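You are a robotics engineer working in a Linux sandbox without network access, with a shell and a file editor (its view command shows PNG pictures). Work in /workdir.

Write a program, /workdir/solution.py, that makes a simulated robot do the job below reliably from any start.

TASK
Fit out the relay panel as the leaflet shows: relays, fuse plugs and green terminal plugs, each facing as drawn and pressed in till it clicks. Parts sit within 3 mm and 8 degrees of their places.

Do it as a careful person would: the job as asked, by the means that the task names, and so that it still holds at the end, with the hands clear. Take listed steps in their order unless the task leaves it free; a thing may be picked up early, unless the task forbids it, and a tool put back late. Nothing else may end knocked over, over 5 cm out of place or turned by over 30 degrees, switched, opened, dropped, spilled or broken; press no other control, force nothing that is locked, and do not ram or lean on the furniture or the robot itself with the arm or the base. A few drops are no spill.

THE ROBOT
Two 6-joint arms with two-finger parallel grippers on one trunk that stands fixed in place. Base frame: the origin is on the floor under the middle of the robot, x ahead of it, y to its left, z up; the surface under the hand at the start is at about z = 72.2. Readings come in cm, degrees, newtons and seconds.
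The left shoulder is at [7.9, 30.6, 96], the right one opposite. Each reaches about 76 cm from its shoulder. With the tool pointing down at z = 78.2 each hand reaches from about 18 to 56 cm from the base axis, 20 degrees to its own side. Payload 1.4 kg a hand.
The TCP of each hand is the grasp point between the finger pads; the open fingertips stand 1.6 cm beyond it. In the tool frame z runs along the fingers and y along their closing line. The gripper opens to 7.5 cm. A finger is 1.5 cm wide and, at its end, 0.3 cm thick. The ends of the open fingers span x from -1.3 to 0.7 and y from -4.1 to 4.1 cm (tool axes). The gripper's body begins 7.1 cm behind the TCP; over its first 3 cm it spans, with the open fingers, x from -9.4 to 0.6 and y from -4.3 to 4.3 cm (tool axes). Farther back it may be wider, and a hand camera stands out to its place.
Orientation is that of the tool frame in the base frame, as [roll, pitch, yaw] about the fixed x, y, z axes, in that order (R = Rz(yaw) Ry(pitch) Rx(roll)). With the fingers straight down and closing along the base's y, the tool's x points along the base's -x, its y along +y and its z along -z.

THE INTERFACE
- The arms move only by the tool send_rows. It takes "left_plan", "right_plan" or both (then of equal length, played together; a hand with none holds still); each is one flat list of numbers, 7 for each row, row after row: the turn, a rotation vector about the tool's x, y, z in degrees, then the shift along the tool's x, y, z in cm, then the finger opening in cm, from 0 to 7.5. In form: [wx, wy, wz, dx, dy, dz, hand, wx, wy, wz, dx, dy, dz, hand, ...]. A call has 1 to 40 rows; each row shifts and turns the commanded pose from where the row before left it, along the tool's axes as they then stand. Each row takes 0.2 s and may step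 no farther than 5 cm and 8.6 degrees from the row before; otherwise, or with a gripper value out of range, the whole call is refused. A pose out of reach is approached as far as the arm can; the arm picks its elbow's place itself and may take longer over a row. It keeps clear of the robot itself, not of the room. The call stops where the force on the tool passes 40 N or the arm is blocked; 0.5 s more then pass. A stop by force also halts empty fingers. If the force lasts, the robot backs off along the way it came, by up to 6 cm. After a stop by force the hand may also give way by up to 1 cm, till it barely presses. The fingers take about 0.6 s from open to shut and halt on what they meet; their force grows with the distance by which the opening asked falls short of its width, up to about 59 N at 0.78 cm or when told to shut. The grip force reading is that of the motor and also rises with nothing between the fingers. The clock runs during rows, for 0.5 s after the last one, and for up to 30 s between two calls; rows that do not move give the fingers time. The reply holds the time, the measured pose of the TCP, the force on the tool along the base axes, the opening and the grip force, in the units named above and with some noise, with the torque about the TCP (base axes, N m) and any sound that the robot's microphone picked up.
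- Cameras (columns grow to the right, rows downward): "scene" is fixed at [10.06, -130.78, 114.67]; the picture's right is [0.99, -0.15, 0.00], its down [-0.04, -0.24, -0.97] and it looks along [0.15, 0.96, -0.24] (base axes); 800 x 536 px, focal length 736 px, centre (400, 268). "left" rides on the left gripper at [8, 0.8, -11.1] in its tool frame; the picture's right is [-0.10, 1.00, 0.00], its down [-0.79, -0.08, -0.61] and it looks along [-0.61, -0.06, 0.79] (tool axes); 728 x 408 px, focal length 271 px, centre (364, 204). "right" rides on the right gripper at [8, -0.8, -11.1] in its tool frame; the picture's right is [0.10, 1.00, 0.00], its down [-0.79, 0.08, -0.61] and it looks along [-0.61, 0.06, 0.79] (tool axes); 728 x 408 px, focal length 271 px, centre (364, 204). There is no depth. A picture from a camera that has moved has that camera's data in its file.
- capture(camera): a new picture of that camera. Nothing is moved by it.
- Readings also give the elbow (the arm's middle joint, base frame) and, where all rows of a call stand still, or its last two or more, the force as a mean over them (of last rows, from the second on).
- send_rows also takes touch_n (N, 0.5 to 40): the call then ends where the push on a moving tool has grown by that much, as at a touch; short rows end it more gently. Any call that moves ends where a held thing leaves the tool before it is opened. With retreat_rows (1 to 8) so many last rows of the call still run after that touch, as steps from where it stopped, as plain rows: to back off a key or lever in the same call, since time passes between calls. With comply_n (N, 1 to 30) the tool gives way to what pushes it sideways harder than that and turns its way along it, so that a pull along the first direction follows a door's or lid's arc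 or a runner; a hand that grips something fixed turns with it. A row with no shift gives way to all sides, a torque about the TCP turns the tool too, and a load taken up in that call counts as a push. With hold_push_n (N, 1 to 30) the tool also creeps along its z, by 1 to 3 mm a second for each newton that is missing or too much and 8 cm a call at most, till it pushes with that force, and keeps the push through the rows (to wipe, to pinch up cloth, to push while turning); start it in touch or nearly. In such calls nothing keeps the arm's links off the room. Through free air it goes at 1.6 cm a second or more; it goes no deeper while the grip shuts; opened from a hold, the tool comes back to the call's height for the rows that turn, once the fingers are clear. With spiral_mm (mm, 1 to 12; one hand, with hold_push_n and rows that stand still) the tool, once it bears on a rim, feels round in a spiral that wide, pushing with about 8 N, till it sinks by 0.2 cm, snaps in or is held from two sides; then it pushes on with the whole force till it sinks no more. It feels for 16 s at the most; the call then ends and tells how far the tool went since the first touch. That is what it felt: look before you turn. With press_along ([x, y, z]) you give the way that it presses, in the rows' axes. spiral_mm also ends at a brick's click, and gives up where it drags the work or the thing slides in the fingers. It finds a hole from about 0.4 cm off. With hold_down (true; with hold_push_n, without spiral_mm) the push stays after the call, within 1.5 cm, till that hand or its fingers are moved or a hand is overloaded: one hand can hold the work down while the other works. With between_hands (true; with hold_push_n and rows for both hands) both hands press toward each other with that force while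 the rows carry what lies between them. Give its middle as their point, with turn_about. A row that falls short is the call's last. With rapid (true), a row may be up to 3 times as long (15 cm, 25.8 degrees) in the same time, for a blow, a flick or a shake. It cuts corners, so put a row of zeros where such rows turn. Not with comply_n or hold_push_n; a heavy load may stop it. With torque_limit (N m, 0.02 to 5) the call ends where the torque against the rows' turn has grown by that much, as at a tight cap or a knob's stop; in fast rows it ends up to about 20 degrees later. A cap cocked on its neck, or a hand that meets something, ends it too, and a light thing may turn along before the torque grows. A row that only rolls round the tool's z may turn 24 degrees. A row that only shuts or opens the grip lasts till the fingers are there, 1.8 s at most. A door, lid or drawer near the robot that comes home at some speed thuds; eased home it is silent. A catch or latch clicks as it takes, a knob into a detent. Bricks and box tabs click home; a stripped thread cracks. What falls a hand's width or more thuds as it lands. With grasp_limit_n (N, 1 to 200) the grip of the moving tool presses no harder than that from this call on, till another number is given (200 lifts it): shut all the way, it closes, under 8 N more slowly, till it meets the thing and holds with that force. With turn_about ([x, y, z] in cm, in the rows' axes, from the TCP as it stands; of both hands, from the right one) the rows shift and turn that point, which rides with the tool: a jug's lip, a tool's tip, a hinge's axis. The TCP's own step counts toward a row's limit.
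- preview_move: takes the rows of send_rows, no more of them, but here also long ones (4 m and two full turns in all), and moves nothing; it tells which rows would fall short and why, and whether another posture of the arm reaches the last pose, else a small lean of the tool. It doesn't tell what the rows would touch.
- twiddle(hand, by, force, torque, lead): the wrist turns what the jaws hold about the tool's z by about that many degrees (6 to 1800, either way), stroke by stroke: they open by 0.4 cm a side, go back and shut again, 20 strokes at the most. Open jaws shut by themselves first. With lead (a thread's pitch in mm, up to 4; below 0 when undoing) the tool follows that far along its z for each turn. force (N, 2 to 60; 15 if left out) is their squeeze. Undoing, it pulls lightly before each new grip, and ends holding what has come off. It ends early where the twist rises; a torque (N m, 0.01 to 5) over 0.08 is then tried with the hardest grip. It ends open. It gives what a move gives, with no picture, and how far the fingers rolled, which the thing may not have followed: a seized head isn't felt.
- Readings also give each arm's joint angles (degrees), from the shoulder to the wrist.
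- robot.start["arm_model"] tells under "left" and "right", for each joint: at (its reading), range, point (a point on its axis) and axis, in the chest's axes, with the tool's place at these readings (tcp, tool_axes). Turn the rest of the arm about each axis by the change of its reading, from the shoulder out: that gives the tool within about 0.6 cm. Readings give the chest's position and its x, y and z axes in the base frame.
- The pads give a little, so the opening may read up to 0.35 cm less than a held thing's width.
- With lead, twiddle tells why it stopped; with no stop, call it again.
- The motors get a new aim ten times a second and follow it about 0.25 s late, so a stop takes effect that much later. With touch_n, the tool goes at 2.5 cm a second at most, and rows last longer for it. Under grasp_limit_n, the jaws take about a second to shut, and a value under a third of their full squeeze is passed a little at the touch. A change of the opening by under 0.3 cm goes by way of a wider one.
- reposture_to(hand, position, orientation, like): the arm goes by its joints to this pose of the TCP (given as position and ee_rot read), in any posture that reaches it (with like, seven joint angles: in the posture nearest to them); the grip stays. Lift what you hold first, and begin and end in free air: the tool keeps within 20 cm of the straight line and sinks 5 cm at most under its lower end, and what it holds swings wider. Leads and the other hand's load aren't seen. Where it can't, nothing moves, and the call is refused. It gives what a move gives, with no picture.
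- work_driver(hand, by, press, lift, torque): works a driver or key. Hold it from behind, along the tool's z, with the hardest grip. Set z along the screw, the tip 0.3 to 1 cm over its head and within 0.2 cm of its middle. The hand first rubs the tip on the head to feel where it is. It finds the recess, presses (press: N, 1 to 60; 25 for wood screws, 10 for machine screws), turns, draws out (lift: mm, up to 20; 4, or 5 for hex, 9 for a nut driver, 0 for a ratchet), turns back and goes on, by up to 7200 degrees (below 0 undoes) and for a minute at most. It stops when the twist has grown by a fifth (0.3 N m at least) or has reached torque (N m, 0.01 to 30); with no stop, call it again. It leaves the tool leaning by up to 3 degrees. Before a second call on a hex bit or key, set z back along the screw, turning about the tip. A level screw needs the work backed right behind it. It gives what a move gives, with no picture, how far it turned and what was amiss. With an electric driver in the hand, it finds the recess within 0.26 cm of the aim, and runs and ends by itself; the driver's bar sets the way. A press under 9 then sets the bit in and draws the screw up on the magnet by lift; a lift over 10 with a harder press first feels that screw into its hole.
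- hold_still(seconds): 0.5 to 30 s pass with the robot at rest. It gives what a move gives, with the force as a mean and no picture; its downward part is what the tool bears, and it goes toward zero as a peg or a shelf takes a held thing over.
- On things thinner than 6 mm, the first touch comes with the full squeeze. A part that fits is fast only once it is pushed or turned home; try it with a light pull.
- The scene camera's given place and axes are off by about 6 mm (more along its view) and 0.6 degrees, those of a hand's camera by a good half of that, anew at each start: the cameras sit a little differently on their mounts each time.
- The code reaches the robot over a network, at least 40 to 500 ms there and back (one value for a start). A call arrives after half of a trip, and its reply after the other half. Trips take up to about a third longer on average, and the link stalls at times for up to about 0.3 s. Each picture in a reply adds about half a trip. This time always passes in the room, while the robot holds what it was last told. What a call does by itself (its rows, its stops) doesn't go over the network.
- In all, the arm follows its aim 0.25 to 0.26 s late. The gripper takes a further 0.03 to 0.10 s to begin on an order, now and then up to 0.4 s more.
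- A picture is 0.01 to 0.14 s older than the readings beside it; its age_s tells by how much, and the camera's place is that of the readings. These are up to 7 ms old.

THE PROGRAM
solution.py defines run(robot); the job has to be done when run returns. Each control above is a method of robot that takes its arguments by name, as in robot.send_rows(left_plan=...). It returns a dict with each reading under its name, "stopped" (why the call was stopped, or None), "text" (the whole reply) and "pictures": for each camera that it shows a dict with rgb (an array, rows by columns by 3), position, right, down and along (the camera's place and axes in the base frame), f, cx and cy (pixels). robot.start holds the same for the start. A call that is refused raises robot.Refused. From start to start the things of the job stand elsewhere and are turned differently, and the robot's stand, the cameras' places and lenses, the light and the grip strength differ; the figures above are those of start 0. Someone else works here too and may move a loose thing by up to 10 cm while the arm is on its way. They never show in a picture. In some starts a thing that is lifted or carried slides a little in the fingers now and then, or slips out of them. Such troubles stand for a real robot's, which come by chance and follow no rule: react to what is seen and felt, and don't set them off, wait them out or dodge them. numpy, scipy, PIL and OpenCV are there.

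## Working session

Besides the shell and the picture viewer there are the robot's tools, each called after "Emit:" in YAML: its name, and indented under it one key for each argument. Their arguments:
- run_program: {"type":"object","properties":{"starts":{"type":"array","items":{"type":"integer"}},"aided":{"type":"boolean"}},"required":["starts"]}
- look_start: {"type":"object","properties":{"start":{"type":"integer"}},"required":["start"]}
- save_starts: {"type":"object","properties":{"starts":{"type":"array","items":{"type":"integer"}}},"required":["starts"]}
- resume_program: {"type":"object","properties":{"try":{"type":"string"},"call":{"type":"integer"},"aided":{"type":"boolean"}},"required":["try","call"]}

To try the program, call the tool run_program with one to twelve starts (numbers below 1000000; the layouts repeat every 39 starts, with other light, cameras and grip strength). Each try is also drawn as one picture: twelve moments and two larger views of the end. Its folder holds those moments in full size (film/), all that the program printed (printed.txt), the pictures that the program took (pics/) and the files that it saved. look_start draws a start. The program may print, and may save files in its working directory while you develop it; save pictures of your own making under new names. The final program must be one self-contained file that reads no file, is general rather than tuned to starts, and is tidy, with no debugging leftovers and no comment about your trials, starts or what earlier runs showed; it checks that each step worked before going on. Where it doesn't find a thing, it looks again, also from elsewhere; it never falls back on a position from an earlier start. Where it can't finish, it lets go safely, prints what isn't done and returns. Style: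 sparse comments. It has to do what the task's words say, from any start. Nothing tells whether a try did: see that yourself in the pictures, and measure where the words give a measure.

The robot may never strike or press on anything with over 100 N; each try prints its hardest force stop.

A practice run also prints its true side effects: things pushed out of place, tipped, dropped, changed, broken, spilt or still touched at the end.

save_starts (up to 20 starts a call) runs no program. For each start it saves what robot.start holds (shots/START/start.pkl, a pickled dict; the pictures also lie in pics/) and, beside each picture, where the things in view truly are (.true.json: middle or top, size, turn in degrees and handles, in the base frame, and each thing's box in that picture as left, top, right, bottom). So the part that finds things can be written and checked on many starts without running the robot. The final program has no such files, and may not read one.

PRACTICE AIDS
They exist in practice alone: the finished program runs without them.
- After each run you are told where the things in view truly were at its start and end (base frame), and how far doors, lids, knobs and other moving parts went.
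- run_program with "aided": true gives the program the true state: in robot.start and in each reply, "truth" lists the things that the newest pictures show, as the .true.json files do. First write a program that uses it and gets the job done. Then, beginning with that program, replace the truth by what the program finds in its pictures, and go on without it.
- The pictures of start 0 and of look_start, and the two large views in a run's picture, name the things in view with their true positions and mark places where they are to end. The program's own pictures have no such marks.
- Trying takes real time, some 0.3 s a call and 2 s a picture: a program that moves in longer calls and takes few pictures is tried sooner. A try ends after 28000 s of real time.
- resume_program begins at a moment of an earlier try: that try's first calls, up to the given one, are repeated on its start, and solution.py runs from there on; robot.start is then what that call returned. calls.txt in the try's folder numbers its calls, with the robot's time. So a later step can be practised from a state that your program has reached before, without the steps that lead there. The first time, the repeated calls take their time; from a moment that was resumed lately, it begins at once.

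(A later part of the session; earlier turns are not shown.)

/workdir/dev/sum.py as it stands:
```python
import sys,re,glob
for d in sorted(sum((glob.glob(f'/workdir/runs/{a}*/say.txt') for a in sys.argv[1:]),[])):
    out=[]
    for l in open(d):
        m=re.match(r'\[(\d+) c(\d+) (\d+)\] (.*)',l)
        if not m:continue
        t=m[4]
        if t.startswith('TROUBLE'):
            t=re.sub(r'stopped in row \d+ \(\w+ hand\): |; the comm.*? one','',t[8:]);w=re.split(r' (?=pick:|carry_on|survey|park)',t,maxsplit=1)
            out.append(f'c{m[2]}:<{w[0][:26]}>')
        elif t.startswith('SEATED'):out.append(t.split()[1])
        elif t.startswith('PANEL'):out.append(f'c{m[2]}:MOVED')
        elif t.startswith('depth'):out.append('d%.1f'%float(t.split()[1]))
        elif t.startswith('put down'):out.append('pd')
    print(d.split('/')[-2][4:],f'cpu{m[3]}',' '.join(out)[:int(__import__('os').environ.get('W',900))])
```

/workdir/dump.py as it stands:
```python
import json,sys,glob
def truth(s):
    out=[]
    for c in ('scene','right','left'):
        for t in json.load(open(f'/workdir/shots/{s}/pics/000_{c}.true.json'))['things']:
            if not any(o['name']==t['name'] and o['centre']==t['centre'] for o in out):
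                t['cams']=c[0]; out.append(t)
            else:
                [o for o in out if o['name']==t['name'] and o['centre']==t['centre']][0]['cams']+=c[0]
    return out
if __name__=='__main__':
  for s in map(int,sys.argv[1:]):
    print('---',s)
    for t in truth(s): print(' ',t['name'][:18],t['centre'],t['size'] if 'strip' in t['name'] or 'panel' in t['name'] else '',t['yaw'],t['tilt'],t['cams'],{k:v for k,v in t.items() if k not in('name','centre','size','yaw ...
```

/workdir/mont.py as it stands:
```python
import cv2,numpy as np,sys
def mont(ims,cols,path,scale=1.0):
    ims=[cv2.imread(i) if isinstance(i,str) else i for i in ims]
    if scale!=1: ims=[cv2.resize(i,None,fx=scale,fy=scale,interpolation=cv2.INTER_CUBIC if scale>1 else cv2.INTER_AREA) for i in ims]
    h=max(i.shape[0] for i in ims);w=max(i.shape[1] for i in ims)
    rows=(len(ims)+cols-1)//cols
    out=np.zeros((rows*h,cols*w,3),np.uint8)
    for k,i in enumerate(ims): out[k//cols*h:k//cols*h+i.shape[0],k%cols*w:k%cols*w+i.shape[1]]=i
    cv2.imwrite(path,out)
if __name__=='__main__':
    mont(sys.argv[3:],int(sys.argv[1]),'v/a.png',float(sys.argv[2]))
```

Emit:
run_program:
  starts: [118,74,77,69,100,72,53,58]
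  aided: true

```text
start 118: the program ran to its end; ended at 1248 s after 760 calls; force stops 0; side effects: none; picture: runs/027_start118/film.png
truly, at the start (base frame, cm): relay panel middle [61.3, 3.4, 74.2], turned -94.0 degrees; orange relay middle [47.7, 6.7, 74.4], turned 130.0 degrees; blue relay middle [51.4, 45.7, 75.1], turned -89.0 degrees; blue relay middle [64.7, 28.0, 74.4], turned -94.0 degrees; orange relay middle [42.0, 6.3, 74.4], turned -143.0 degrees; purple relay middle [42.9, 18.4, 74.4], turned 149.0 degrees; red fuse plug middle [65.0, -35.7, 72.8], turned 124.0 degrees; yellow fuse plug middle [41.9, -2.7, 72.8], turned 22.0 degrees; three way terminal plug middle [41.7, -18.8, 73.0], turned 107.0 degrees; five way terminal plug middle [68.9, -28.8, 73.0], turned -95.0 degrees; four way terminal plug middle [47.2, -22.6, 73.0], turned 22.0 degrees; relay strip middle [51.6, 35.3, 72.9], turned -89.0 degrees; plug strip middle [52.5, -24.5, 72.9], turned -90.0 degrees
truly, at the end (base frame, cm): relay panel middle [61.3, 3.4, 74.2], turned -94.0 degrees; orange relay middle [65.9, 12.1, 77.7], turned -93.0 degrees; blue relay middle [51.4, 45.7, 75.1], turned -89.0 degrees; blue relay middle [64.7, 28.0, 74.4], turned -94.0 degrees; orange relay middle [65.0, -1.4, 77.7], turned -94.0 degrees; purple relay middle [39.5, 3.3, 74.4], turned 29.0 degrees; red fuse plug middle [57.8, 12.9, 76.8], turned 86.0 degrees; yellow fuse plug middle [57.5, 9.1, 76.8], turned 86.0 degrees; three way terminal plug middle [56.9, 4.3, 76.3], turned -94.0 degrees; five way terminal plug middle [56.6, 0.0, 76.3], turned -94.0 degrees; four way terminal plug middle [56.3, -4.6, 76.3], turned -94.0 degrees; relay strip middle [51.6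, 35.3, 72.9], turned -89.0 degrees; plug strip middle [52.5, -24.5, 72.9], turned -90.0 degrees
Not fitted: K2 (blue relay), K3 (blue relay), K5 (purple relay)

start 74: the program ran to its end; ended at 1162 s after 705 calls; force stops 0; side effects: none; picture: runs/027_start74/film.png
truly, at the start (base frame, cm): relay panel middle [56.3, 3.3, 74.2], turned -95.0 degrees; orange relay middle [41.1, 0.0, 74.4], turned 56.0 degrees; blue relay middle [43.0, 43.8, 75.1], turned -94.0 degrees; blue relay middle [39.4, 7.0, 74.4], turned 7.0 degrees; orange relay middle [51.8, 19.9, 74.4], turned 11.0 degrees; purple relay middle [62.0, 32.8, 74.4], turned 90.0 degrees; red fuse plug middle [35.0, -10.2, 72.8], turned -165.0 degrees; yellow fuse plug middle [59.5, -36.0, 72.8], turned -98.0 degrees; three way terminal plug middle [65.4, -22.9, 73.0], turned 143.0 degrees; five way terminal plug middle [34.8, -15.3, 73.0], turned -177.0 degrees; four way terminal plug middle [48.8, -12.8, 73.0], turned 93.0 degrees; relay strip middle [42.2, 33.4, 72.9], turned -94.0 degrees; plug strip middle [47.5, -24.5, 72.9], turned -90.0 degrees; fuse strip middle [58.5, -21.5, 72.9], turned -90.0 degrees
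truly, at the end (base frame, cm): relay panel middle [56.2, 3.3, 74.2], turned -95.0 degrees; orange relay middle [60.9, 11.9, 77.7], turned -95.0 degrees; blue relay middle [60.5, 7.4, 77.7], turned -95.0 degrees; blue relay middle [60.1, 3.0, 77.7], turned -95.0 degrees; orange relay middle [59.8, -1.5, 77.7], turned -94.0 degrees; purple relay middle [59.3, -6.0, 77.7], turned -95.0 degrees; red fuse plug middle [52.7, 12.8, 76.8], turned 85.0 degrees; yellow fuse plug middle [52.5, 9.0, 76.8], turned 85.0 degrees; three way terminal plug middle [51.8, 4.3, 76.3], turned -95.0 degrees; five way terminal plug middle [51.4, 0.0, 76.3], turned -94.0 degrees; four way terminal plug middle [51.0, -4.6, 76.3], turned -94.0 degrees; relay strip middle [42.2, 33.4, 72.9], turned -94.0 degrees; plug strip middle [47.5, -24.5, 72.9], turned -90.0 degrees
All parts have clicked in.

start 77: the program ran to its end; ended at 985 s after 578 calls; force stops 0; side effects: none; picture: runs/027_start77/film.png
truly, at the start (base frame, cm): relay panel middle [54.9, -9.0, 74.2], turned -84.0 degrees; orange relay middle [34.2, 17.7, 74.4], turned 134.0 degrees; blue relay middle [48.4, 33.3, 75.1], turned -83.0 degrees; blue relay middle [35.1, -16.6, 74.4], turned 150.0 degrees; orange relay middle [65.5, 22.2, 74.4], turned 18.0 degrees; purple relay middle [63.8, 13.2, 74.4], turned -174.0 degrees; red fuse plug middle [40.2, -43.3, 72.8], turned 36.0 degrees; yellow fuse plug middle [36.8, -31.7, 72.8], turned -55.0 degrees; three way terminal plug middle [41.8, -37.2, 73.0], turned 9.0 degrees; five way terminal plug middle [57.2, -43.7, 73.0], turned -29.0 degrees; four way terminal plug middle [38.7, -26.4, 73.0], turned -64.0 degrees; plug strip middle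 [47.5, -34.5, 72.9], turned -90.0 degrees; fuse strip middle [58.5, -31.5, 72.9], turned -90.0 degrees; relay strip middle [49.7, 23.0, 72.9], turned -83.0 degrees
truly, at the end (base frame, cm): relay panel middle [54.8, -9.0, 74.2], turned -84.0 degrees; orange relay middle [59.3, -13.1, 77.7], turned -84.0 degrees; blue relay middle [58.8, -8.6, 77.7], turned -82.0 degrees; blue relay middle [58.3, -4.1, 77.7], turned -83.0 degrees; orange relay middle [57.8, 0.4, 77.7], turned -84.0 degrees; purple relay middle [59.8, -17.6, 77.7], turned -83.0 degrees; red fuse plug middle [49.7, -0.3, 76.8], turned 96.0 degrees; yellow fuse plug middle [50.1, -4.1, 76.8], turned 96.0 degrees; three way terminal plug middle [50.3, -8.9, 76.3], turned -84.0 degrees; five way terminal plug middle [50.8, -13.2, 76.3], turned -84.0 degrees; four way terminal plug middle [51.2, -17.8, 76.3], turned -84.0 degrees; plug strip middle [47.5, -34.5, 72.9], turned -90.0 degrees; relay strip middle [49.7, 22.9, 72.9], turned -83.0 degrees; fuse strip middle [58.5, -31.5, 72.9], turned -90.0 degrees
All parts have clicked in.

start 69: the program ran to its end; ended at 936 s after 515 calls; force stops 0; side effects: none; picture: runs/027_start69/film.png
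truly, at the start (base frame, cm): relay panel middle [54.5, 7.0, 74.2], turned -90.0 degrees; orange relay middle [37.4, 9.5, 74.4], turned -160.0 degrees; blue relay middle [55.1, 46.6, 75.1], turned -80.0 degrees; blue relay middle [39.4, 41.4, 74.4], turned -159.0 degrees; orange relay middle [38.9, 21.1, 74.4], turned -117.0 degrees; purple relay middle [44.3, 30.3, 74.4], turned 30.0 degrees; red fuse plug middle [41.9, -18.1, 72.8], turned 30.0 degrees; yellow fuse plug middle [68.1, -10.8, 72.8], turned 176.0 degrees; three way terminal plug middle [42.5, -8.8, 73.0], turned 54.0 degrees; five way terminal plug middle [38.7, -16.5, 73.0], turned 74.0 degrees; four way terminal plug middle [36.7, -24.2, 73.0], turned -121.0 degrees; plug strip middle [47.5, -19.5, 72.9], turned -90.0 degrees; relay strip middle [56.9, 36.4, 72.9], turned -80.0 degrees
truly, at the end (base frame, cm): relay panel middle [54.4, 7.0, 74.2], turned -90.0 degrees; orange relay middle [58.5, 16.0, 77.7], turned -91.0 degrees; blue relay middle [58.4, 7.0, 77.7], turned -90.0 degrees; blue relay middle [58.5, 11.4, 77.7], turned -90.0 degrees; orange relay middle [58.3, 2.5, 77.8], turned -89.0 degrees; purple relay middle [58.4, -2.0, 77.7], turned -90.0 degrees; red fuse plug middle [50.3, 16.3, 76.8], turned 89.0 degrees; yellow fuse plug middle [50.4, 10.0, 75.4], turned 90.0 degrees; three way terminal plug middle [50.0, 7.6, 76.3], turned -90.0 degrees; five way terminal plug middle [50.0, 3.3, 76.3], turned -90.0 degrees; four way terminal plug middle [49.9, -1.3, 76.3], turned -90.0 degrees; plug strip middle [47.5, -19.5, 72.9], turned -90.0 degrees; relay strip middle [56.9, 36.4, 72.9], turned -80.0 degrees
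Not fitted: F2 (yellow fuse plug)

start 100: the program ran to its end; ended at 919 s after 509 calls; force stops 0; side effects: none; picture: runs/027_start100/film.png
truly, at the start (base frame, cm): relay panel middle [49.5, -8.0, 74.2], turned -90.0 degrees; orange relay middle [33.7, 23.1, 74.4], turned -142.0 degrees; blue relay middle [47.5, 32.8, 75.1], turned -86.0 degrees; blue relay middle [37.6, 2.0, 74.4], turned -162.0 degrees; orange relay middle [59.1, 13.2, 74.4], turned -34.0 degrees; purple relay middle [30.6, 15.2, 74.4], turned -138.0 degrees; red fuse plug middle [52.5, -24.3, 73.3], turned -60.0 degrees; yellow fuse plug middle [35.1, -5.6, 72.8], turned -28.0 degrees; three way terminal plug middle [58.8, -22.8, 73.0], turned -153.0 degrees; five way terminal plug middle [58.7, -31.2, 73.0], turned -12.0 degrees; four way terminal plug middle [57.1, -41.6, 73.0], turned 72.0 degrees; plug strip middle [42.5, -34.5, 72.9], turned -90.0 degrees; relay strip middle [48.2, 22.4, 72.9], turned -86.0 degrees; fuse strip middle [52.9, -30.9, 72.9], turned -87.0 degrees
truly, at the end (base frame, cm): relay panel middle [49.5, -8.0, 74.2], turned -90.0 degrees; orange relay middle [53.6, -12.4, 77.7], turned -91.0 degrees; blue relay middle [53.4, -3.4, 77.7], turned -90.0 degrees; blue relay middle [53.5, -8.0, 77.7], turned -90.0 degrees; orange relay middle [53.5, 1.0, 77.7], turned -89.0 degrees; purple relay middle [53.5, -16.9, 77.7], turned -90.0 degrees; red fuse plug middle [45.3, 1.2, 76.8], turned 90.0 degrees; yellow fuse plug middle [45.3, -2.6, 76.8], turned 90.0 degrees; three way terminal plug middle [45.0, -7.4, 76.3], turned -90.0 degrees; five way terminal plug middle [45.0, -11.7, 76.3], turned -90.0 degrees; four way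 terminal plug middle [45.0, -16.3, 76.3], turned -90.0 degrees; plug strip middle [42.5, -34.5, 72.9], turned -90.0 degrees; fuse strip middle [52.8, -30.9, 72.9], turned -86.0 degrees; relay strip middle [48.1, 22.4, 72.9], turned -86.0 degrees
All parts have clicked in.

start 72: the program ran to its end; ended at 900 s after 448 calls; force stops 0; side effects: none; picture: runs/027_start72/film.png
truly, at the start (base frame, cm): relay panel middle [49.9, -3.3, 74.2], turned -87.0 degrees; orange relay middle [31.7, 11.5, 74.4], turned -97.0 degrees; blue relay middle [45.4, 40.1, 75.1], turned -91.0 degrees; blue relay middle [36.8, 0.7, 74.4], turned -14.0 degrees; orange relay middle [54.7, 15.7, 74.4], turned -53.0 degrees; purple relay middle [61.6, 20.3, 74.4], turned -52.0 degrees; red fuse plug middle [61.1, -20.4, 72.8], turned 165.0 degrees; yellow fuse plug middle [29.8, -35.4, 72.8], turned -79.0 degrees; three way terminal plug middle [33.2, -5.8, 73.0], turned 117.0 degrees; five way terminal plug middle [45.6, -19.5, 73.5], turned -72.0 degrees; four way terminal plug middle [55.9, -20.0, 73.0], turned 4.0 degrees; relay strip middle [45.3, 29.7, 72.9], turned -91.0 degrees; plug strip middle [42.5, -29.5, 72.9], turned -90.0 degrees; fuse strip middle [53.5, -26.5, 72.9], turned -90.0 degrees
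truly, at the end (base frame, cm): relay panel middle [49.9, -3.3, 74.2], turned -87.0 degrees; orange relay middle [53.4, 6.0, 77.7], turned -86.0 degrees; blue relay middle [53.6, 1.5, 77.7], turned -87.0 degrees; blue relay middle [53.9, -3.0, 77.7], turned -87.0 degrees; orange relay middle [54.1, -7.5, 77.7], turned -86.0 degrees; purple relay middle [54.4, -12.1, 77.7], turned -87.0 degrees; red fuse plug middle [45.2, 5.7, 76.8], turned 93.0 degrees; yellow fuse plug middle [45.4, 1.9, 76.8], turned 93.0 degrees; three way terminal plug middle [45.4, -2.9, 76.3], turned -88.0 degrees; five way terminal plug middle [45.6, -7.2, 76.3], turned -87.0 degrees; four way terminal plug middle [45.8, -11.8, 76.3], turned -87.0 degrees; plug strip middle [42.5, -29.5, 72.9], turned -90.0 degrees; relay strip middle [45.2, 29.7, 72.9], turned -91.0 degrees; fuse strip middle [53.5, -26.5, 72.9], turned -90.0 degrees
All parts have clicked in.

start 53: the program ran to its end; ended at 1946 s after 1000 calls; force stops 0; side effects: none; picture: runs/027_start53/film.png
truly, at the start (base frame, cm): relay panel middle [46.9, 11.3, 74.2], turned 91.0 degrees; orange relay middle [47.6, 37.0, 74.4], turned 58.0 degrees; blue relay middle [66.5, 51.7, 75.1], turned -116.0 degrees; blue relay middle [65.3, 20.6, 74.4], turned -108.0 degrees; orange relay middle [39.1, 47.6, 74.4], turned -92.0 degrees; purple relay middle [47.2, 29.9, 74.4], turned -131.0 degrees; red fuse plug middle [57.8, -16.7, 72.8], turned -178.0 degrees; yellow fuse plug middle [58.9, -4.1, 72.8], turned -109.0 degrees; three way terminal plug middle [39.0, -17.3, 73.0], turned 22.0 degrees; five way terminal plug middle [65.1, -20.3, 73.0], turned 25.0 degrees; four way terminal plug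 middle [35.4, 0.6, 73.0], turned 170.0 degrees; relay strip middle [62.0, 42.3, 72.9], turned -116.0 degrees; plug strip middle [47.5, -14.5, 72.9], turned -90.0 degrees; fuse strip middle [62.8, -1.6, 72.9], turned -65.0 degrees
truly, at the end (base frame, cm): relay panel middle [46.9, 11.3, 74.2], turned 91.0 degrees; orange relay middle [42.8, 15.8, 77.7], turned 92.0 degrees; blue relay middle [71.3, 51.9, 75.1], turned -132.0 degrees; blue relay middle [43.0, 11.2, 77.7], turned 91.0 degrees; orange relay middle [43.1, 2.2, 77.7], turned 92.0 degrees; purple relay middle [42.8, 20.2, 77.7], turned 91.0 degrees; red fuse plug middle [51.2, 2.2, 76.8], turned 91.0 degrees; yellow fuse plug middle [34.4, -7.0, 72.8], turned -28.0 degrees; three way terminal plug middle [51.4, 10.8, 76.3], turned 91.0 degrees; five way terminal plug middle [51.3, 15.1, 76.3], turned 91.0 degrees; four way terminal plug middle [51.2, 19.7, 76.3], turned 91.0 degrees; plug strip middle [47.5, -14.5, 72.9], turned -90.0 degrees
Not fitted: K2 (blue relay), F2 (yellow fuse plug)

start 58: the program ran to its end; ended at 895 s after 488 calls; force stops 0; side effects: none; picture: runs/027_start58/film.png
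truly, at the start (base frame, cm): relay panel middle [39.4, 2.3, 74.2], turned -92.0 degrees; orange relay middle [31.2, 25.8, 74.4], turned -74.0 degrees; blue relay middle [44.2, 41.2, 75.1], turned -85.0 degrees; blue relay middle [55.2, 15.6, 74.4], turned 116.0 degrees; orange relay middle [62.6, 27.7, 74.4], turned -125.0 degrees; purple relay middle [67.9, 29.0, 74.4], turned 175.0 degrees; red fuse plug middle [49.6, -36.1, 72.8], turned 40.0 degrees; yellow fuse plug middle [55.0, 2.9, 72.8], turned -42.0 degrees; three way terminal plug middle [32.8, -14.6, 73.0], turned 144.0 degrees; five way terminal plug middle [41.7, -39.2, 73.0], turned -61.0 degrees; four way terminal plug middle [33.8, -22.6, 73.0], turned 40.0 degrees; plug strip middle [42.5, -24.5, 72.9], turned -90.0 degrees; fuse strip middle [53.5, -21.5, 72.9], turned -90.0 degrees; relay strip middle [45.2, 30.8, 72.9], turned -85.0 degrees
truly, at the end (base frame, cm): relay panel middle [39.4, 2.3, 74.2], turned -92.0 degrees; blue relay middle [43.4, 2.2, 77.7], turned -92.0 degrees; blue relay middle [43.6, 6.6, 77.7], turned -92.0 degrees; orange relay middle [43.3, -2.4, 77.7], turned -91.0 degrees; purple relay middle [43.1, -6.9, 77.7], turned -92.0 degrees; red fuse plug middle [35.5, 11.6, 76.8], turned 89.0 degrees; three way terminal plug middle [35.0, 3.1, 76.3], turned -93.0 degrees; five way terminal plug middle [34.8, -1.2, 76.3], turned -92.0 degrees; four way terminal plug middle [34.7, -5.8, 76.3], turned -91.0 degrees; plug strip middle [42.5, -24.5, 72.9], turned -90.0 degrees; relay strip middle [45.2, 30.8, 72.9], turned -85.0 degrees; fuse strip middle [53.5, -21.5, 72.9], turned -90.0 degrees
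All parts have clicked in.
```

```bash
cd /workdir; cp solution.py dev/sol_027.py; sed -i "s/' '.join(out)\[/' '.join(o for o,p in zip(out,['']+out) if ':' not in o or o.split(':')[1:]!=p.split(':')[1:])[/" dev/sum.py; W=800 python3 dev/sum.py 027
```

```text
start100 cpu126 K3 K5 c129:<the panel is not seen> K1 K2 K4 c214:<it does not lie as it seem> F2 F1 c307:<it does not lie as it seem> c310:<the part is no longer ther> pd X3 pd X2 pd X1
start118 cpu190 pd K1 K4 pd c180:<the panel is not seen> pd c221:<the part is not over its s> c227:<the panel is not seen> pd c263:<the panel is not seen> pd c301:<the panel is not seen> pd c343:<the panel is not seen> pd c386:<the panel is not seen> pd pd F2 pd F1 pd X1 X3 pd c697:<the panel is not seen> pd c746:<the panel is not seen> X2
start53 cpu299 K4 K1 K5 pd K3 c190:<the grasp missed> c194:<no way to grasp it> c441:<the panel is not seen> F1 pd c508:<the panel is not seen> pd c568:<the panel is not seen> pd pd c634:<the panel is not seen> pd pd X1 c747:<the part is no longer ther> pd X2 c829:<the grasp missed> pd c911:<the panel is not seen> pd pd X3
start58 cpu95 pd K2 K1 c140:<the panel is not seen> pd pd K4 K3 pd K5 F2 F1 X3 X1 X2
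start69 cpu98 K1 K4 K2 pd K5 K3 F1 F2? X1 pd X2 X3
start72 cpu84 d0.6 K3 K1 K4 d0.4 K2 pd K5 F2 F1 X1 X2 X3
start74 cpu154 pd K1 pd K4 pd c176:<the part is not over its s> c184:<the panel is not seen> pd c206:<the part is no longer ther> pd d0.8 K5 d0.1 K2 c403:<the panel is not seen> K3 F1 pd c515:<the panel is not seen> F2 pd X3 X2 pd X1
start77 cpu124 d0.3 K2 pd K4 pd K3 K1 pd K5 F1 pd F2 c394:<it does not lie as it seem> pd X3 c490:<the panel is not seen> X1 pd X2
```

```bash
cd /workdir && wc -l src/*.py && cat src/h_world.py
```

```text
   154 src/a_geom.py
   105 src/b_models.py
   278 src/c_vision.py
   314 src/d_parts.py
   118 src/e_calib.py
   170 src/f_arm.py
   121 src/g_space.py
   328 src/h_world.py
   228 src/i_plan.py
   313 src/j_skills.py
    87 src/k_main.py
  2216 total
# ---------------------------------------------------------------- the bench and what is on it

class Seat:
    def __init__(self, name, colour, kind, place):
        self.name, self.colour, self.kind, self.T = name, colour, kind, pose(p=place)
        self.filled = self.clicked = False


def leaflet_steps():
    relays = [Seat(f"K{k + 1}", colour, RELAY, (x, 4, 4))
              for k, (x, colour) in enumerate(zip(SOCKET_X, ("orange", "blue", "blue", "orange", "purple")))]
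    fuses = [Seat("F1", "red", FUSE, (-9.2, -4.2, 3.7)), Seat("F2", "yellow", FUSE, (-5.4, -4.2, 3.7))]
    plugs = [Seat(f"X{k + 1}", "green", PLUGS[ways], (x, -4.5, 3.62))
             for k, (x, ways) in enumerate(((-0.6, 3), (3.7, 5), (8.3, 4)))]
    return [relays, fuses, plugs]


class Loose:
    """A loose part: its colour, where it was seen, and how it lies once it has been examined."""

    def __init__(self, colour, place, votes=0, guess=None):
        self.colour, self.place, self.votes, self.guess = colour, place, votes, guess
        self.weight, self.tries = 0.0, 0

    @property
    def box(self):
        if self.guess:
            return self.guess.T, self.guess.kind.bounds
        half = np.array([2, 2, 2.4 if KINDS[self.colour][0] is RELAY else 1.6])
        return pose(p=self.place), [-half, half]


SHEET = pose(turn(X, 63.2))
SHEET_SWATCHES = [
    ("light", apply(SHEET, grid(np.linspace(-20, 20, 11), (0.8,), (0,))), 1),
    ("light", apply(SHEET, grid((-20.2, 20.2), (4, 8, 12, 17, 22), (0,))), 1),
    ("mat", apply(SHEET, grid(np.linspace(-18, 18, 5), (3, 10, 20), (0,))), -1),
    ("mat", grid(np.linspace(-20, 20, 11), (-1.2,), (0,)), 1.5),
    ("mat", apply(SHEET, grid((-22.5, 22.5), (0, 3, 6), (0,))), 0.7)]
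CHART_STEP = 0.4
CHART = grid(np.arange(170), np.arange(310), (0,)).reshape(170, 310, 3) * CHART_STEP + (14, -62, TABLE)


class Chart:
    """The table from above: where a colour is seen up to a height. Near and new pictures count most."""

    def __init__(self, colour, height):
        self.colour, self.height = colour, height
        self.share, self.weight = np.zeros((2,) + CHART.shape[:2])

    def add(self, picture, telling):
        foot, top = [picture.project(CHART + Z * height) for height in (0, self.height)]
        rays, share = CHART - picture.camera[:3, 3], picture.share(self.colour)
        weight = sample(picture.clear * telling, top) * sample(picture.clear * telling, foot)
        weight = weight * (30 * rays[..., 2] / length(rays) ** 2) ** 4
        self.weight = np.clip(self.weight, 1e-3, 1.5) + weight
        self.share += (np.minimum(sample(share, foot), sample(share, top)) - self.share) * weight / self.weight


class Bench:
    def __init__(self, robot):
        self.robot = robot
        self.arms = [Arm(robot, name) for name in SIDES]
        for arm in self.arms:
            arm.pair = self.arms
        self.calibration = Calibration([arm.model for arm in self.arms])
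        self.steps = leaflet_steps()
        self.seats = sum(self.steps, [])
        self.loose, self.strips, self.sheet, self.calibrated = [], [], None, False
        self.bare, self.pink = Chart("mat", 0), Chart("pink", 1.3)
        self.random = np.random.default_rng(1)

    def other(self, arm):
        return self.arms[arm is self.arms[0]]

    def obstacles(self, arm=None, without=None):
        """All that is in the way, with the other arm if an arm is named."""
        items = [(pose(p=TABLE * Z), [(-200, -200, -20), (200, 200, 0)]),
                 (pose(p=self.arms[0].model.shoulder * (1, 0, 1)), [(-30, -45, -11.5), (9.5, 45, -6)]),
                 (pose(p=TABLE * Z), [(82, -80, 0), (120, 80, 14)])]
        items += self.strips + [part.box for part in self.loose if part is not without]
        if self.sheet is not None:
            items.append((self.sheet @ SHEET, [(-21.5, -0.3, -25), (21.5, 30.2, 0.4)]))
        if len(self.calibration.places):
            panel = self.calibration.panel
            items += [(panel, [b[0] * (1, 1, 0), b[1]]) for b in PANEL.boxes if b[1, 2] - b[0, 2] > 0.05]
            items += [(panel @ seat.T, seat.kind.bounds) for seat in self.seats if seat.filled and seat is not without]
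        return Obstacles(items + (arm_boxes(self.other(arm)) if arm else []))

    def travel(self, arm, goal):
        obstacles = self.obstacles(arm)
        way = find_way(arm, goal, obstacles, 1.8) or find_way(arm, goal, obstacles, 0.6)
        if way is None:
            raise Trouble("no free way")
        before = way[-2] if len(way) > 1 else arm.q
        ease = min(0.5, 0.03 / (np.abs(way[-1] - before).max() + 1e-9))
        arm.follow([*way[:-1], way[-1] + ease * (before - way[-1]), way[-1]])

    def park(self, arm):
        if length(arm.rest[:3, 3] - arm.tool[:3, 3]) > 6:
            try:
                self.travel(arm, arm.rest)
            except Trouble:
                for hand in self.other(arm), arm:
                    self.travel(hand, hand.rest)
            arm.repose(arm.q)

    def clear_for(self, arm):
        self.park(self.other(arm))
        return arm

    def snap(self, arm):
        data = self.robot.capture(camera=arm.name)["pictures"][arm.name]
        picture = Picture(data, arm.tool @ arm.mount, arm.mount, arm.opening)
        picture.arm, picture.q, picture.slack, picture.panel = arm, arm.q, arm.slack, None
        picture.steady, other = np.abs(arm.aim - arm.q).max() < 0.08, self.other(arm)
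        picture.other = np.vstack([moved(other.tool, hand_balls(other, other.opening)), link_balls(other, other.tool)])
        return picture

    def fitted_boxes(self):
        return [apply(seat.T, seat.kind.corners[0] * 1.1) for seat in self.seats if seat.filled]

    def without_parts(self, picture, fitted=True):
        """The picture with the other arm and the held and fitted parts masked."""
        picture = picture.copy()
        picture.hide_balls(picture.other)
        for arm in self.arms:
            if arm.held:
                picture.hide(apply(arm.tool @ arm.held.T, grid(*arm.held.kind.bounds.T)))
        for corners in self.fitted_boxes() if fitted else ():
            picture.hide(apply(self.calibration.panel, corners))
        return picture

    def measure_panel(self, picture, search=False):
        """Finds the panel in a picture and learns from it; picture.panel is then the panel as that arm has it."""
        arm, calibration = picture.arm, self.calibration
        state = arm.model, picture.q, picture.slack, arm.mount
        picture.camera = arm.model.tool(picture.q, picture.slack) @ arm.mount
        camera, information, count, share = None, None, 0, 0
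        if calibration.views[self.arms.index(arm)]:
            view, (expected, spread) = self.without_parts(picture), calibration.expect(*state)
            for radii in ((7, 5, 3, 2, 2), (16, 12, 9, 6, 4, 3, 2, 2)):
                camera, information, count, share = track_panel(view, expected, expected, np.linalg.inv(spread) / 4, radii)
                if count < 90 or share > 0.66:
                    break
        if count < 90:
            share = 0
        if share < (0.68 if self.calibrated else 0.8) and (search or count >= 220):
            result = search_panel(self.without_parts(picture, fitted=False), self.fitted_boxes())
            if result[2] >= 180 and result[3] > max(share + 0.03, 0.64):
                camera, information, count, share = result
        found = share > (0.6 if count >= 220 else 0.7)
        if found:
            change = twist_between(calibration.panel, picture.camera @ inv(camera)) if self.calibrated else np.zeros(6)
            moved = length(change[3:5]) + 10 * abs(change[2]) > 0.9
            found = count >= 180 or not moved
        note(picture, count=count, share=share, found=found)
        if found:
            if moved: say('PANEL MOVED', change, count, share)
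            if picture.steady:
                calibration.add(*state, camera, information, moved)
            picture.camera = arm.model.tool(picture.q, picture.slack) @ arm.mount
            picture.panel = picture.camera @ inv(camera)
        note(picture, camera=picture.camera, panel=picture.panel)
        return found

    def look(self, arm, search=False, touching=False):
        picture = self.snap(arm)
        picture.steady &= not touching
        self.measure_panel(picture, search)
        return picture

    def viewpoint(self, arm, target, distance, preference, margin=2.0, lean=12):
        """A free tool pose that shows the target, cheapest by preference(joint angles, lines of sight)."""
        yaw, pitch, roll = self.random.uniform((-180, -45, -lean), (180, 25, lean), (900, 3)).T
        R = turn(Z, yaw) @ DOWN @ turn(X, roll) @ turn(Y, pitch)
        sight = arm.mount[:3, :3] @ unit(np.array([0, -0.36, 1]))
        obstacles = self.obstacles(arm)
        for extra in (0, 3, 7, 12):
            poses = pose(R, target - R @ (arm.mount[:3, 3] + sight * (distance + extra)))
            q = arm.model.rough_joints(poses)
            usable = np.flatnonzero((leeway(q) > 8) & (spare_reach(q) > 2) & (R[:, 2] @ sight < -0.4))
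            for k in usable[np.argsort(preference(q[usable], R[usable] @ sight))][:60]:
                line = np.linspace(apply(poses[k], arm.mount[:3, 3]), target, 12)[:8]
                if clearance(arm, poses[k], arm.grip, obstacles, arm.held) > margin and obstacles.gap(balls_at(line, 1.5)) > 0:
                    return poses[k]
        raise Trouble("nowhere to look from")

    def overview(self, arm):
        pictures, arm.grip = [], 7.5
        for x, y, z, yaw, pitch in ((25, 36, 25, -10, 0), (26, 10, 25, -20, 0), (40, 16, 26, 10, -12),
                                    (44, 40, 25, 25, -12), (46, 32, 23, -80, -12), (27, 41, 25, 15, 0)):
            T = pose(turn(Z, yaw * arm.side) @ DOWN @ turn(Y, pitch), (x, y * arm.side, TABLE + z))
            with suppress(Trouble):
                if self.calibrated:
                    self.travel(arm, nudged(T, self.random.uniform(-1, 1, 6) * (0.1, 0.05, 0.6, 2, 4, 1)))
                else:
                    arm.follow([arm.model.joints(T).clip(LOWER + 0.05, UPPER - 0.05)], still=2)
            pictures.append(self.snap(arm))
        return pictures

    def calibrate(self, arm, pictures):
        """Views the panel in postures that differ as much as they can."""
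        views = self.calibration.views[self.arms.index(arm)]

        def novelty(q, sight):
            seen = np.array([view[0] for view in views] or [arm.q])
            return 2 * np.maximum(sight[:, 2] + 0.75, 0) - length((q[:, None] - seen) * (1, 1, 1, 1, 1.5, 0.6)).min(1)

        for distance in (32, 30, 28, 26, 24, 24, 30, 27, 29, 25):
            if len(views) < 7:
                margin = 2.5 if len(views) > 2 else 3.9
                self.travel(arm, self.viewpoint(arm, apply(self.calibration.panel, 2 * Z), distance, novelty, margin, 25))
                pictures.append(self.look(arm, search=True))
                say('discord', round(self.calibration.discord()))
                while len(views) > 1 and self.calibration.discord() > 60:
                    self.calibration.forget_oldest(arm.model)
        if len(views) < 4:
            raise Trouble("the panel is not seen well enough")
        for picture in pictures:
            if picture.arm is arm and picture.panel is None:
                self.measure_panel(picture)

    def get_bearings(self):
        """Learns how the cameras and arms truly lie; gives the pictures taken."""
        self.calibration, pictures = Calibration([arm.model for arm in self.arms]), []
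        for arm in self.arms:
            own = self.overview(arm)
            pictures += own
            arm.mount = fit_mount(own, arm.side)
            for picture in own:
                picture.mask_hand(arm.mount)
            any(self.measure_panel(picture, search=True) for picture in own[1:] + own[:1])
        if not len(self.calibration.places):
            raise Trouble("the panel is not found")
        self.find_sheet(pictures)
        for arm in self.arms:
            try:
                self.calibrate(arm, pictures)
            finally:
                self.park(arm)
        self.calibrated = True
        return pictures

    def find_panel(self, arm):
        """Looks for the panel from farther and farther above where it last stood."""
        for distance in (26, 32, 32, 38):
            target = apply(self.calibration.panel, self.random.uniform(-0.5, 0.5, 3) * (distance - 24) * (1, 1, 0))
            self.travel(arm, self.viewpoint(arm, target, distance, lambda q, sight: sight[:, 2] + 0.1 * length(q - arm.q), 3))
            if self.look(arm, search=True).panel is not None:
                return

    def survey(self):
        """Looks over the whole table from both hands."""
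        if self.calibrated:
            pictures = sum((self.overview(self.clear_for(arm)) for arm in self.arms), [])
            if not any([self.measure_panel(picture) for picture in pictures]):
                any(self.measure_panel(picture, search=True) for picture in pictures[::-1])
        else:
            pictures = self.get_bearings()
        self.find_sheet(pictures)
        self.loose = []
        for picture in sorted(pictures, key=lambda picture: picture.camera[2, 2]):
            self.note_parts(picture)

    def find_sheet(self, pictures):
        for picture in pictures:
            picture.camera = picture.arm.model.tool(picture.q, picture.slack) @ picture.arm.mount

        def score(placings):
            return sum(likeness(picture, SHEET_SWATCHES, placings) for picture in pictures)

        placings = flat_pose(grid(np.arange(40, 95, 1.5), np.arange(-30, 31, 4), np.arange(-120, -59, 6)))
        self.sheet, _ = climb(score, placings[score(placings).argmax()], (0, 0, 0.05, 2, 1, 0))

    def note_ground(self, picture):
        self.bare.add(picture, 1.05 - picture.share("dark"))
        self.pink.add(picture, 0.15 + picture.share("mat") + picture.share("pink"))
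        mask = cv2.morphologyEx((self.pink.share > 0.4).astype(np.uint8), cv2.MORPH_CLOSE, np.ones((3, 3)))
        self.strips = []
        for outline in cv2.findContours(mask, cv2.RETR_EXTERNAL, cv2.CHAIN_APPROX_NONE)[0]:
            if cv2.contourArea(outline) * CHART_STEP ** 2 > 20:
                (x, y), (a, b), yaw = cv2.minAreaRect(CHART[outline[:, 0, 1], outline[:, 0, 0], :2].astype(np.float32))
                self.strips.append((flat_pose((x, y, yaw)), [(-a / 2, -b / 2, 0), (a / 2, b / 2, 1.4)]))

    def on_bench(self, place):
        if not (16 < place[0] < 80 and abs(place[1]) < 62):
            return False
        x, y, _ = apply(inv(self.sheet), place)
        u, v, _ = apply(inv(self.calibration.panel), place)
        return (abs(x) > 21 or y < 0) and (abs(u) > 12 or abs(v) > 8)

    def note_parts(self, picture, known=None):
        """Brings the list of loose parts up to date with a picture."""
        picture = self.without_parts(picture)
        if known:
            picture.hide(known.guess.corners)
        else:
            self.note_ground(picture)
        for colour in KINDS:
            parts = [part for part in self.loose if part.colour == colour and part is not known]
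            for place in filter(self.on_bench, spot_parts(picture, colour)):
                part = min(parts, key=lambda part: length((part.place - place)[:2]), default=None)
                if part is None or length((part.place - place)[:2]) > 3:
                    part = Loose(colour, place)
                    self.loose.append(part)
                else:
                    parts.remove(part)
                ray = place - picture.camera[:3, 3]
                whole = picture.sees(place + grid((-2, 2), (-2, 2), (0,))).all()
                weight = (ray[2] / length(ray) ** 2) ** 4 * (1 if whole else 0.02)
                part.weight, part.votes = min(part.weight, 30.0 ** -4) + weight, min(part.votes + 1, 4)
                if part.guess is None:
                    part.place = part.place + (place - part.place) * weight / part.weight
            for part in parts:
                spots = part.place + grid((-0.6, 0.6), (-0.6, 0.6), (0,))
                if picture.sees(spots).all() and sample(picture.share("mat"), picture.project(spots)).min() > 0.6:
                    part.votes -= 4 if length(part.place - picture.camera[:3, 3]) < 30 else 2
        self.loose = [part for part in self.loose if part.votes > 0]

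    def free_spots(self, without=None):
        """Places on the bare mat with room around them, and how much room."""
        bare = np.pad(self.bare.share > 0.5, 1).astype(np.uint8)
        room = cv2.distanceTransform(bare, cv2.DIST_L2, 3)[1:-1:7, 1:-1:7].ravel() * CHART_STEP
        spots = CHART[::7, ::7].reshape(-1, 3) + 0.5 * Z
        room = np.minimum(room, self.obstacles(without=without).distances(spots)[1:].min(0))
        keep = (room > 3.5) & (spots[:, 0] > 26) & (spots[:, 0] < 58) & (np.abs(spots[:, 1]) < 45)
        return spots[keep], room[keep]
```

```bash
cd /workdir && cat dev/s.py && cat dev/pan.py && cat dev/lg.sh && ls runs | tail -20
```

```text
import sys,glob,pickle,time,json
sys.path[:0]=['/workdir']
for _f in sorted(glob.glob('/workdir/src/*.py')): exec(compile(open(_f).read(),_f,'exec'))
from mont import mont
from dump import truth
np.set_printoptions(precision=3,suppress=True,linewidth=170)
def load(name): return pickle.load(open(glob.glob(f'/workdir/runs/{name}/log.pkl')[0],'rb'))
def pics(L,tag=None): return [e for e in L if e['kind']=='pic' and (tag is None or e['tag'] in tag)]
def start(s): return pickle.load(open(f'/workdir/shots/{s}/start.pkl','rb'))
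def big(rgb,k=3): return cv2.resize(np.ascontiguousarray(rgb[:,:,::-1]),None,fx=k,fy=k,interpolation=cv2.INTER_CUBIC)
def dots(im,uv,k=3,c=(0,255,255),r=1.2):
    for p in uv: cv2.circle(im,tuple(np.round((p*k-.5)*16).astype(int).tolist()),int(r*16),c,-1,16,4)
def readq(r,h): return inverse(pose(Rotation.from_euler('xyz',r[h+'_ee_rot'],degrees=True).as_matrix(),np.array(r[h+'_position'])-(6,30*SIDES[h],96)))
def crop(p,kind,T,k=3,half=42,text=''):
    c=np.round(p.project(apply(T,kind.centre)));im=big(cv2.getRectSubPix(p.raw,(2*half,2*half),tuple(map(float,c-.5))),k)
    pts,*_=visible_edges(kind,p,inv(T)@p.camera,False);dots(im,p.project(apply(T,pts))-c+half,k,(255,255,255),.5)
    for i,t in enumerate(text.split('\n')):cv2.putText(im,t,(2,12+13*i),0,.42,(255,255,255),1,16)
    return im
def tcol(t): return 'green' if 'terminal' in t['name'] else t['name'].split()[0]
KN={k.name:k for k in [RELAY,FUSE,*PLUGS.values()]}
def runpics(name):
    d=glob.glob(f'/workdir/runs/{name}*')[0];L=pickle.load(open(d+'/log.pkl','rb'))
    fs=sorted(f for f in glob.glob(d+'/pics/*.png') if not f.split('/')[-1].startswith('000_'));fs.sort(key=lambda f:int(f.split('/')[-1].split('_')[0]));out=[]
    for e,f in zip(L['pics'],fs):
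        j=json.load(open(f[:-3]+'json'));rgb=cv2.imread(f)[:,:,::-1]
        p=Picture(dict(rgb=rgb,f=e.get('f') or j['f'],cx=364.,cy=204.),e['camera'],e['mount'],e['width']);p.e=e;p.other=e.get('other',np.zeros((0,4)));p.file=f;out.append(p)
    return L,out
def ck(path):
    exec(open('/workdir/dev/hook.py').read().replace('def say','def _say'),globals()) if 'restore' not in globals() else None
    class R:start=None;Refused=Exception
    return restore(R,glob.glob('/workdir/runs/'+path)[0])
def say(*a):print(*a)
def note(*a,**k):pass
def show(*a):pass
import sys;sys.path[:0]=['/workdir/dev']
from s import *
L,P=runpics(sys.argv[1]);ims=[]
print([(i,p.e['h'][0],p.e.get('count'),round(float(p.e.get('share',0)),2)) for i,p in enumerate(P) if p.e.get('count')][:int(sys.argv[2])])
for i in map(int,sys.argv[3:]):
    p=P[i];im=big(p.raw,1)
    if p.e['panel'] is not None:
        c=inv(p.e['panel'])@p.camera;dots(im,p.project(visible_edges(PANEL,p,c)[0],c),1,r=.5)
    cv2.putText(im,str(i),(5,20),0,.7,(0,255,255),2);ims.append(im)
if ims:mont(ims,2,'/workdir/v/a.png')
#!/bin/bash
# lg.sh RUN from to [pattern]
awk -v a=$2 -v b=$3 '{c=substr($2,2)+0; if(c>=a&&c<=b)print}' /workdir/runs/$1/say.txt | grep -E "${4:-.}" | sed 's/^\[\([0-9]*\) c\([0-9]*\) [0-9]*\]/\1 c\2/; s/  */ /g; s/\[ /[/g; s/; the commanded pose is now the measured one//' | cut -c1-${W:-120}
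021_start66
022_start48
024_start144
024_start54
024_start63
024_start67
024_start79
024_start80
024_start91
024_start95
025_start79
026_start91
027_start100
027_start118
027_start53
027_start58
027_start69
027_start72
027_start74
027_start77
```

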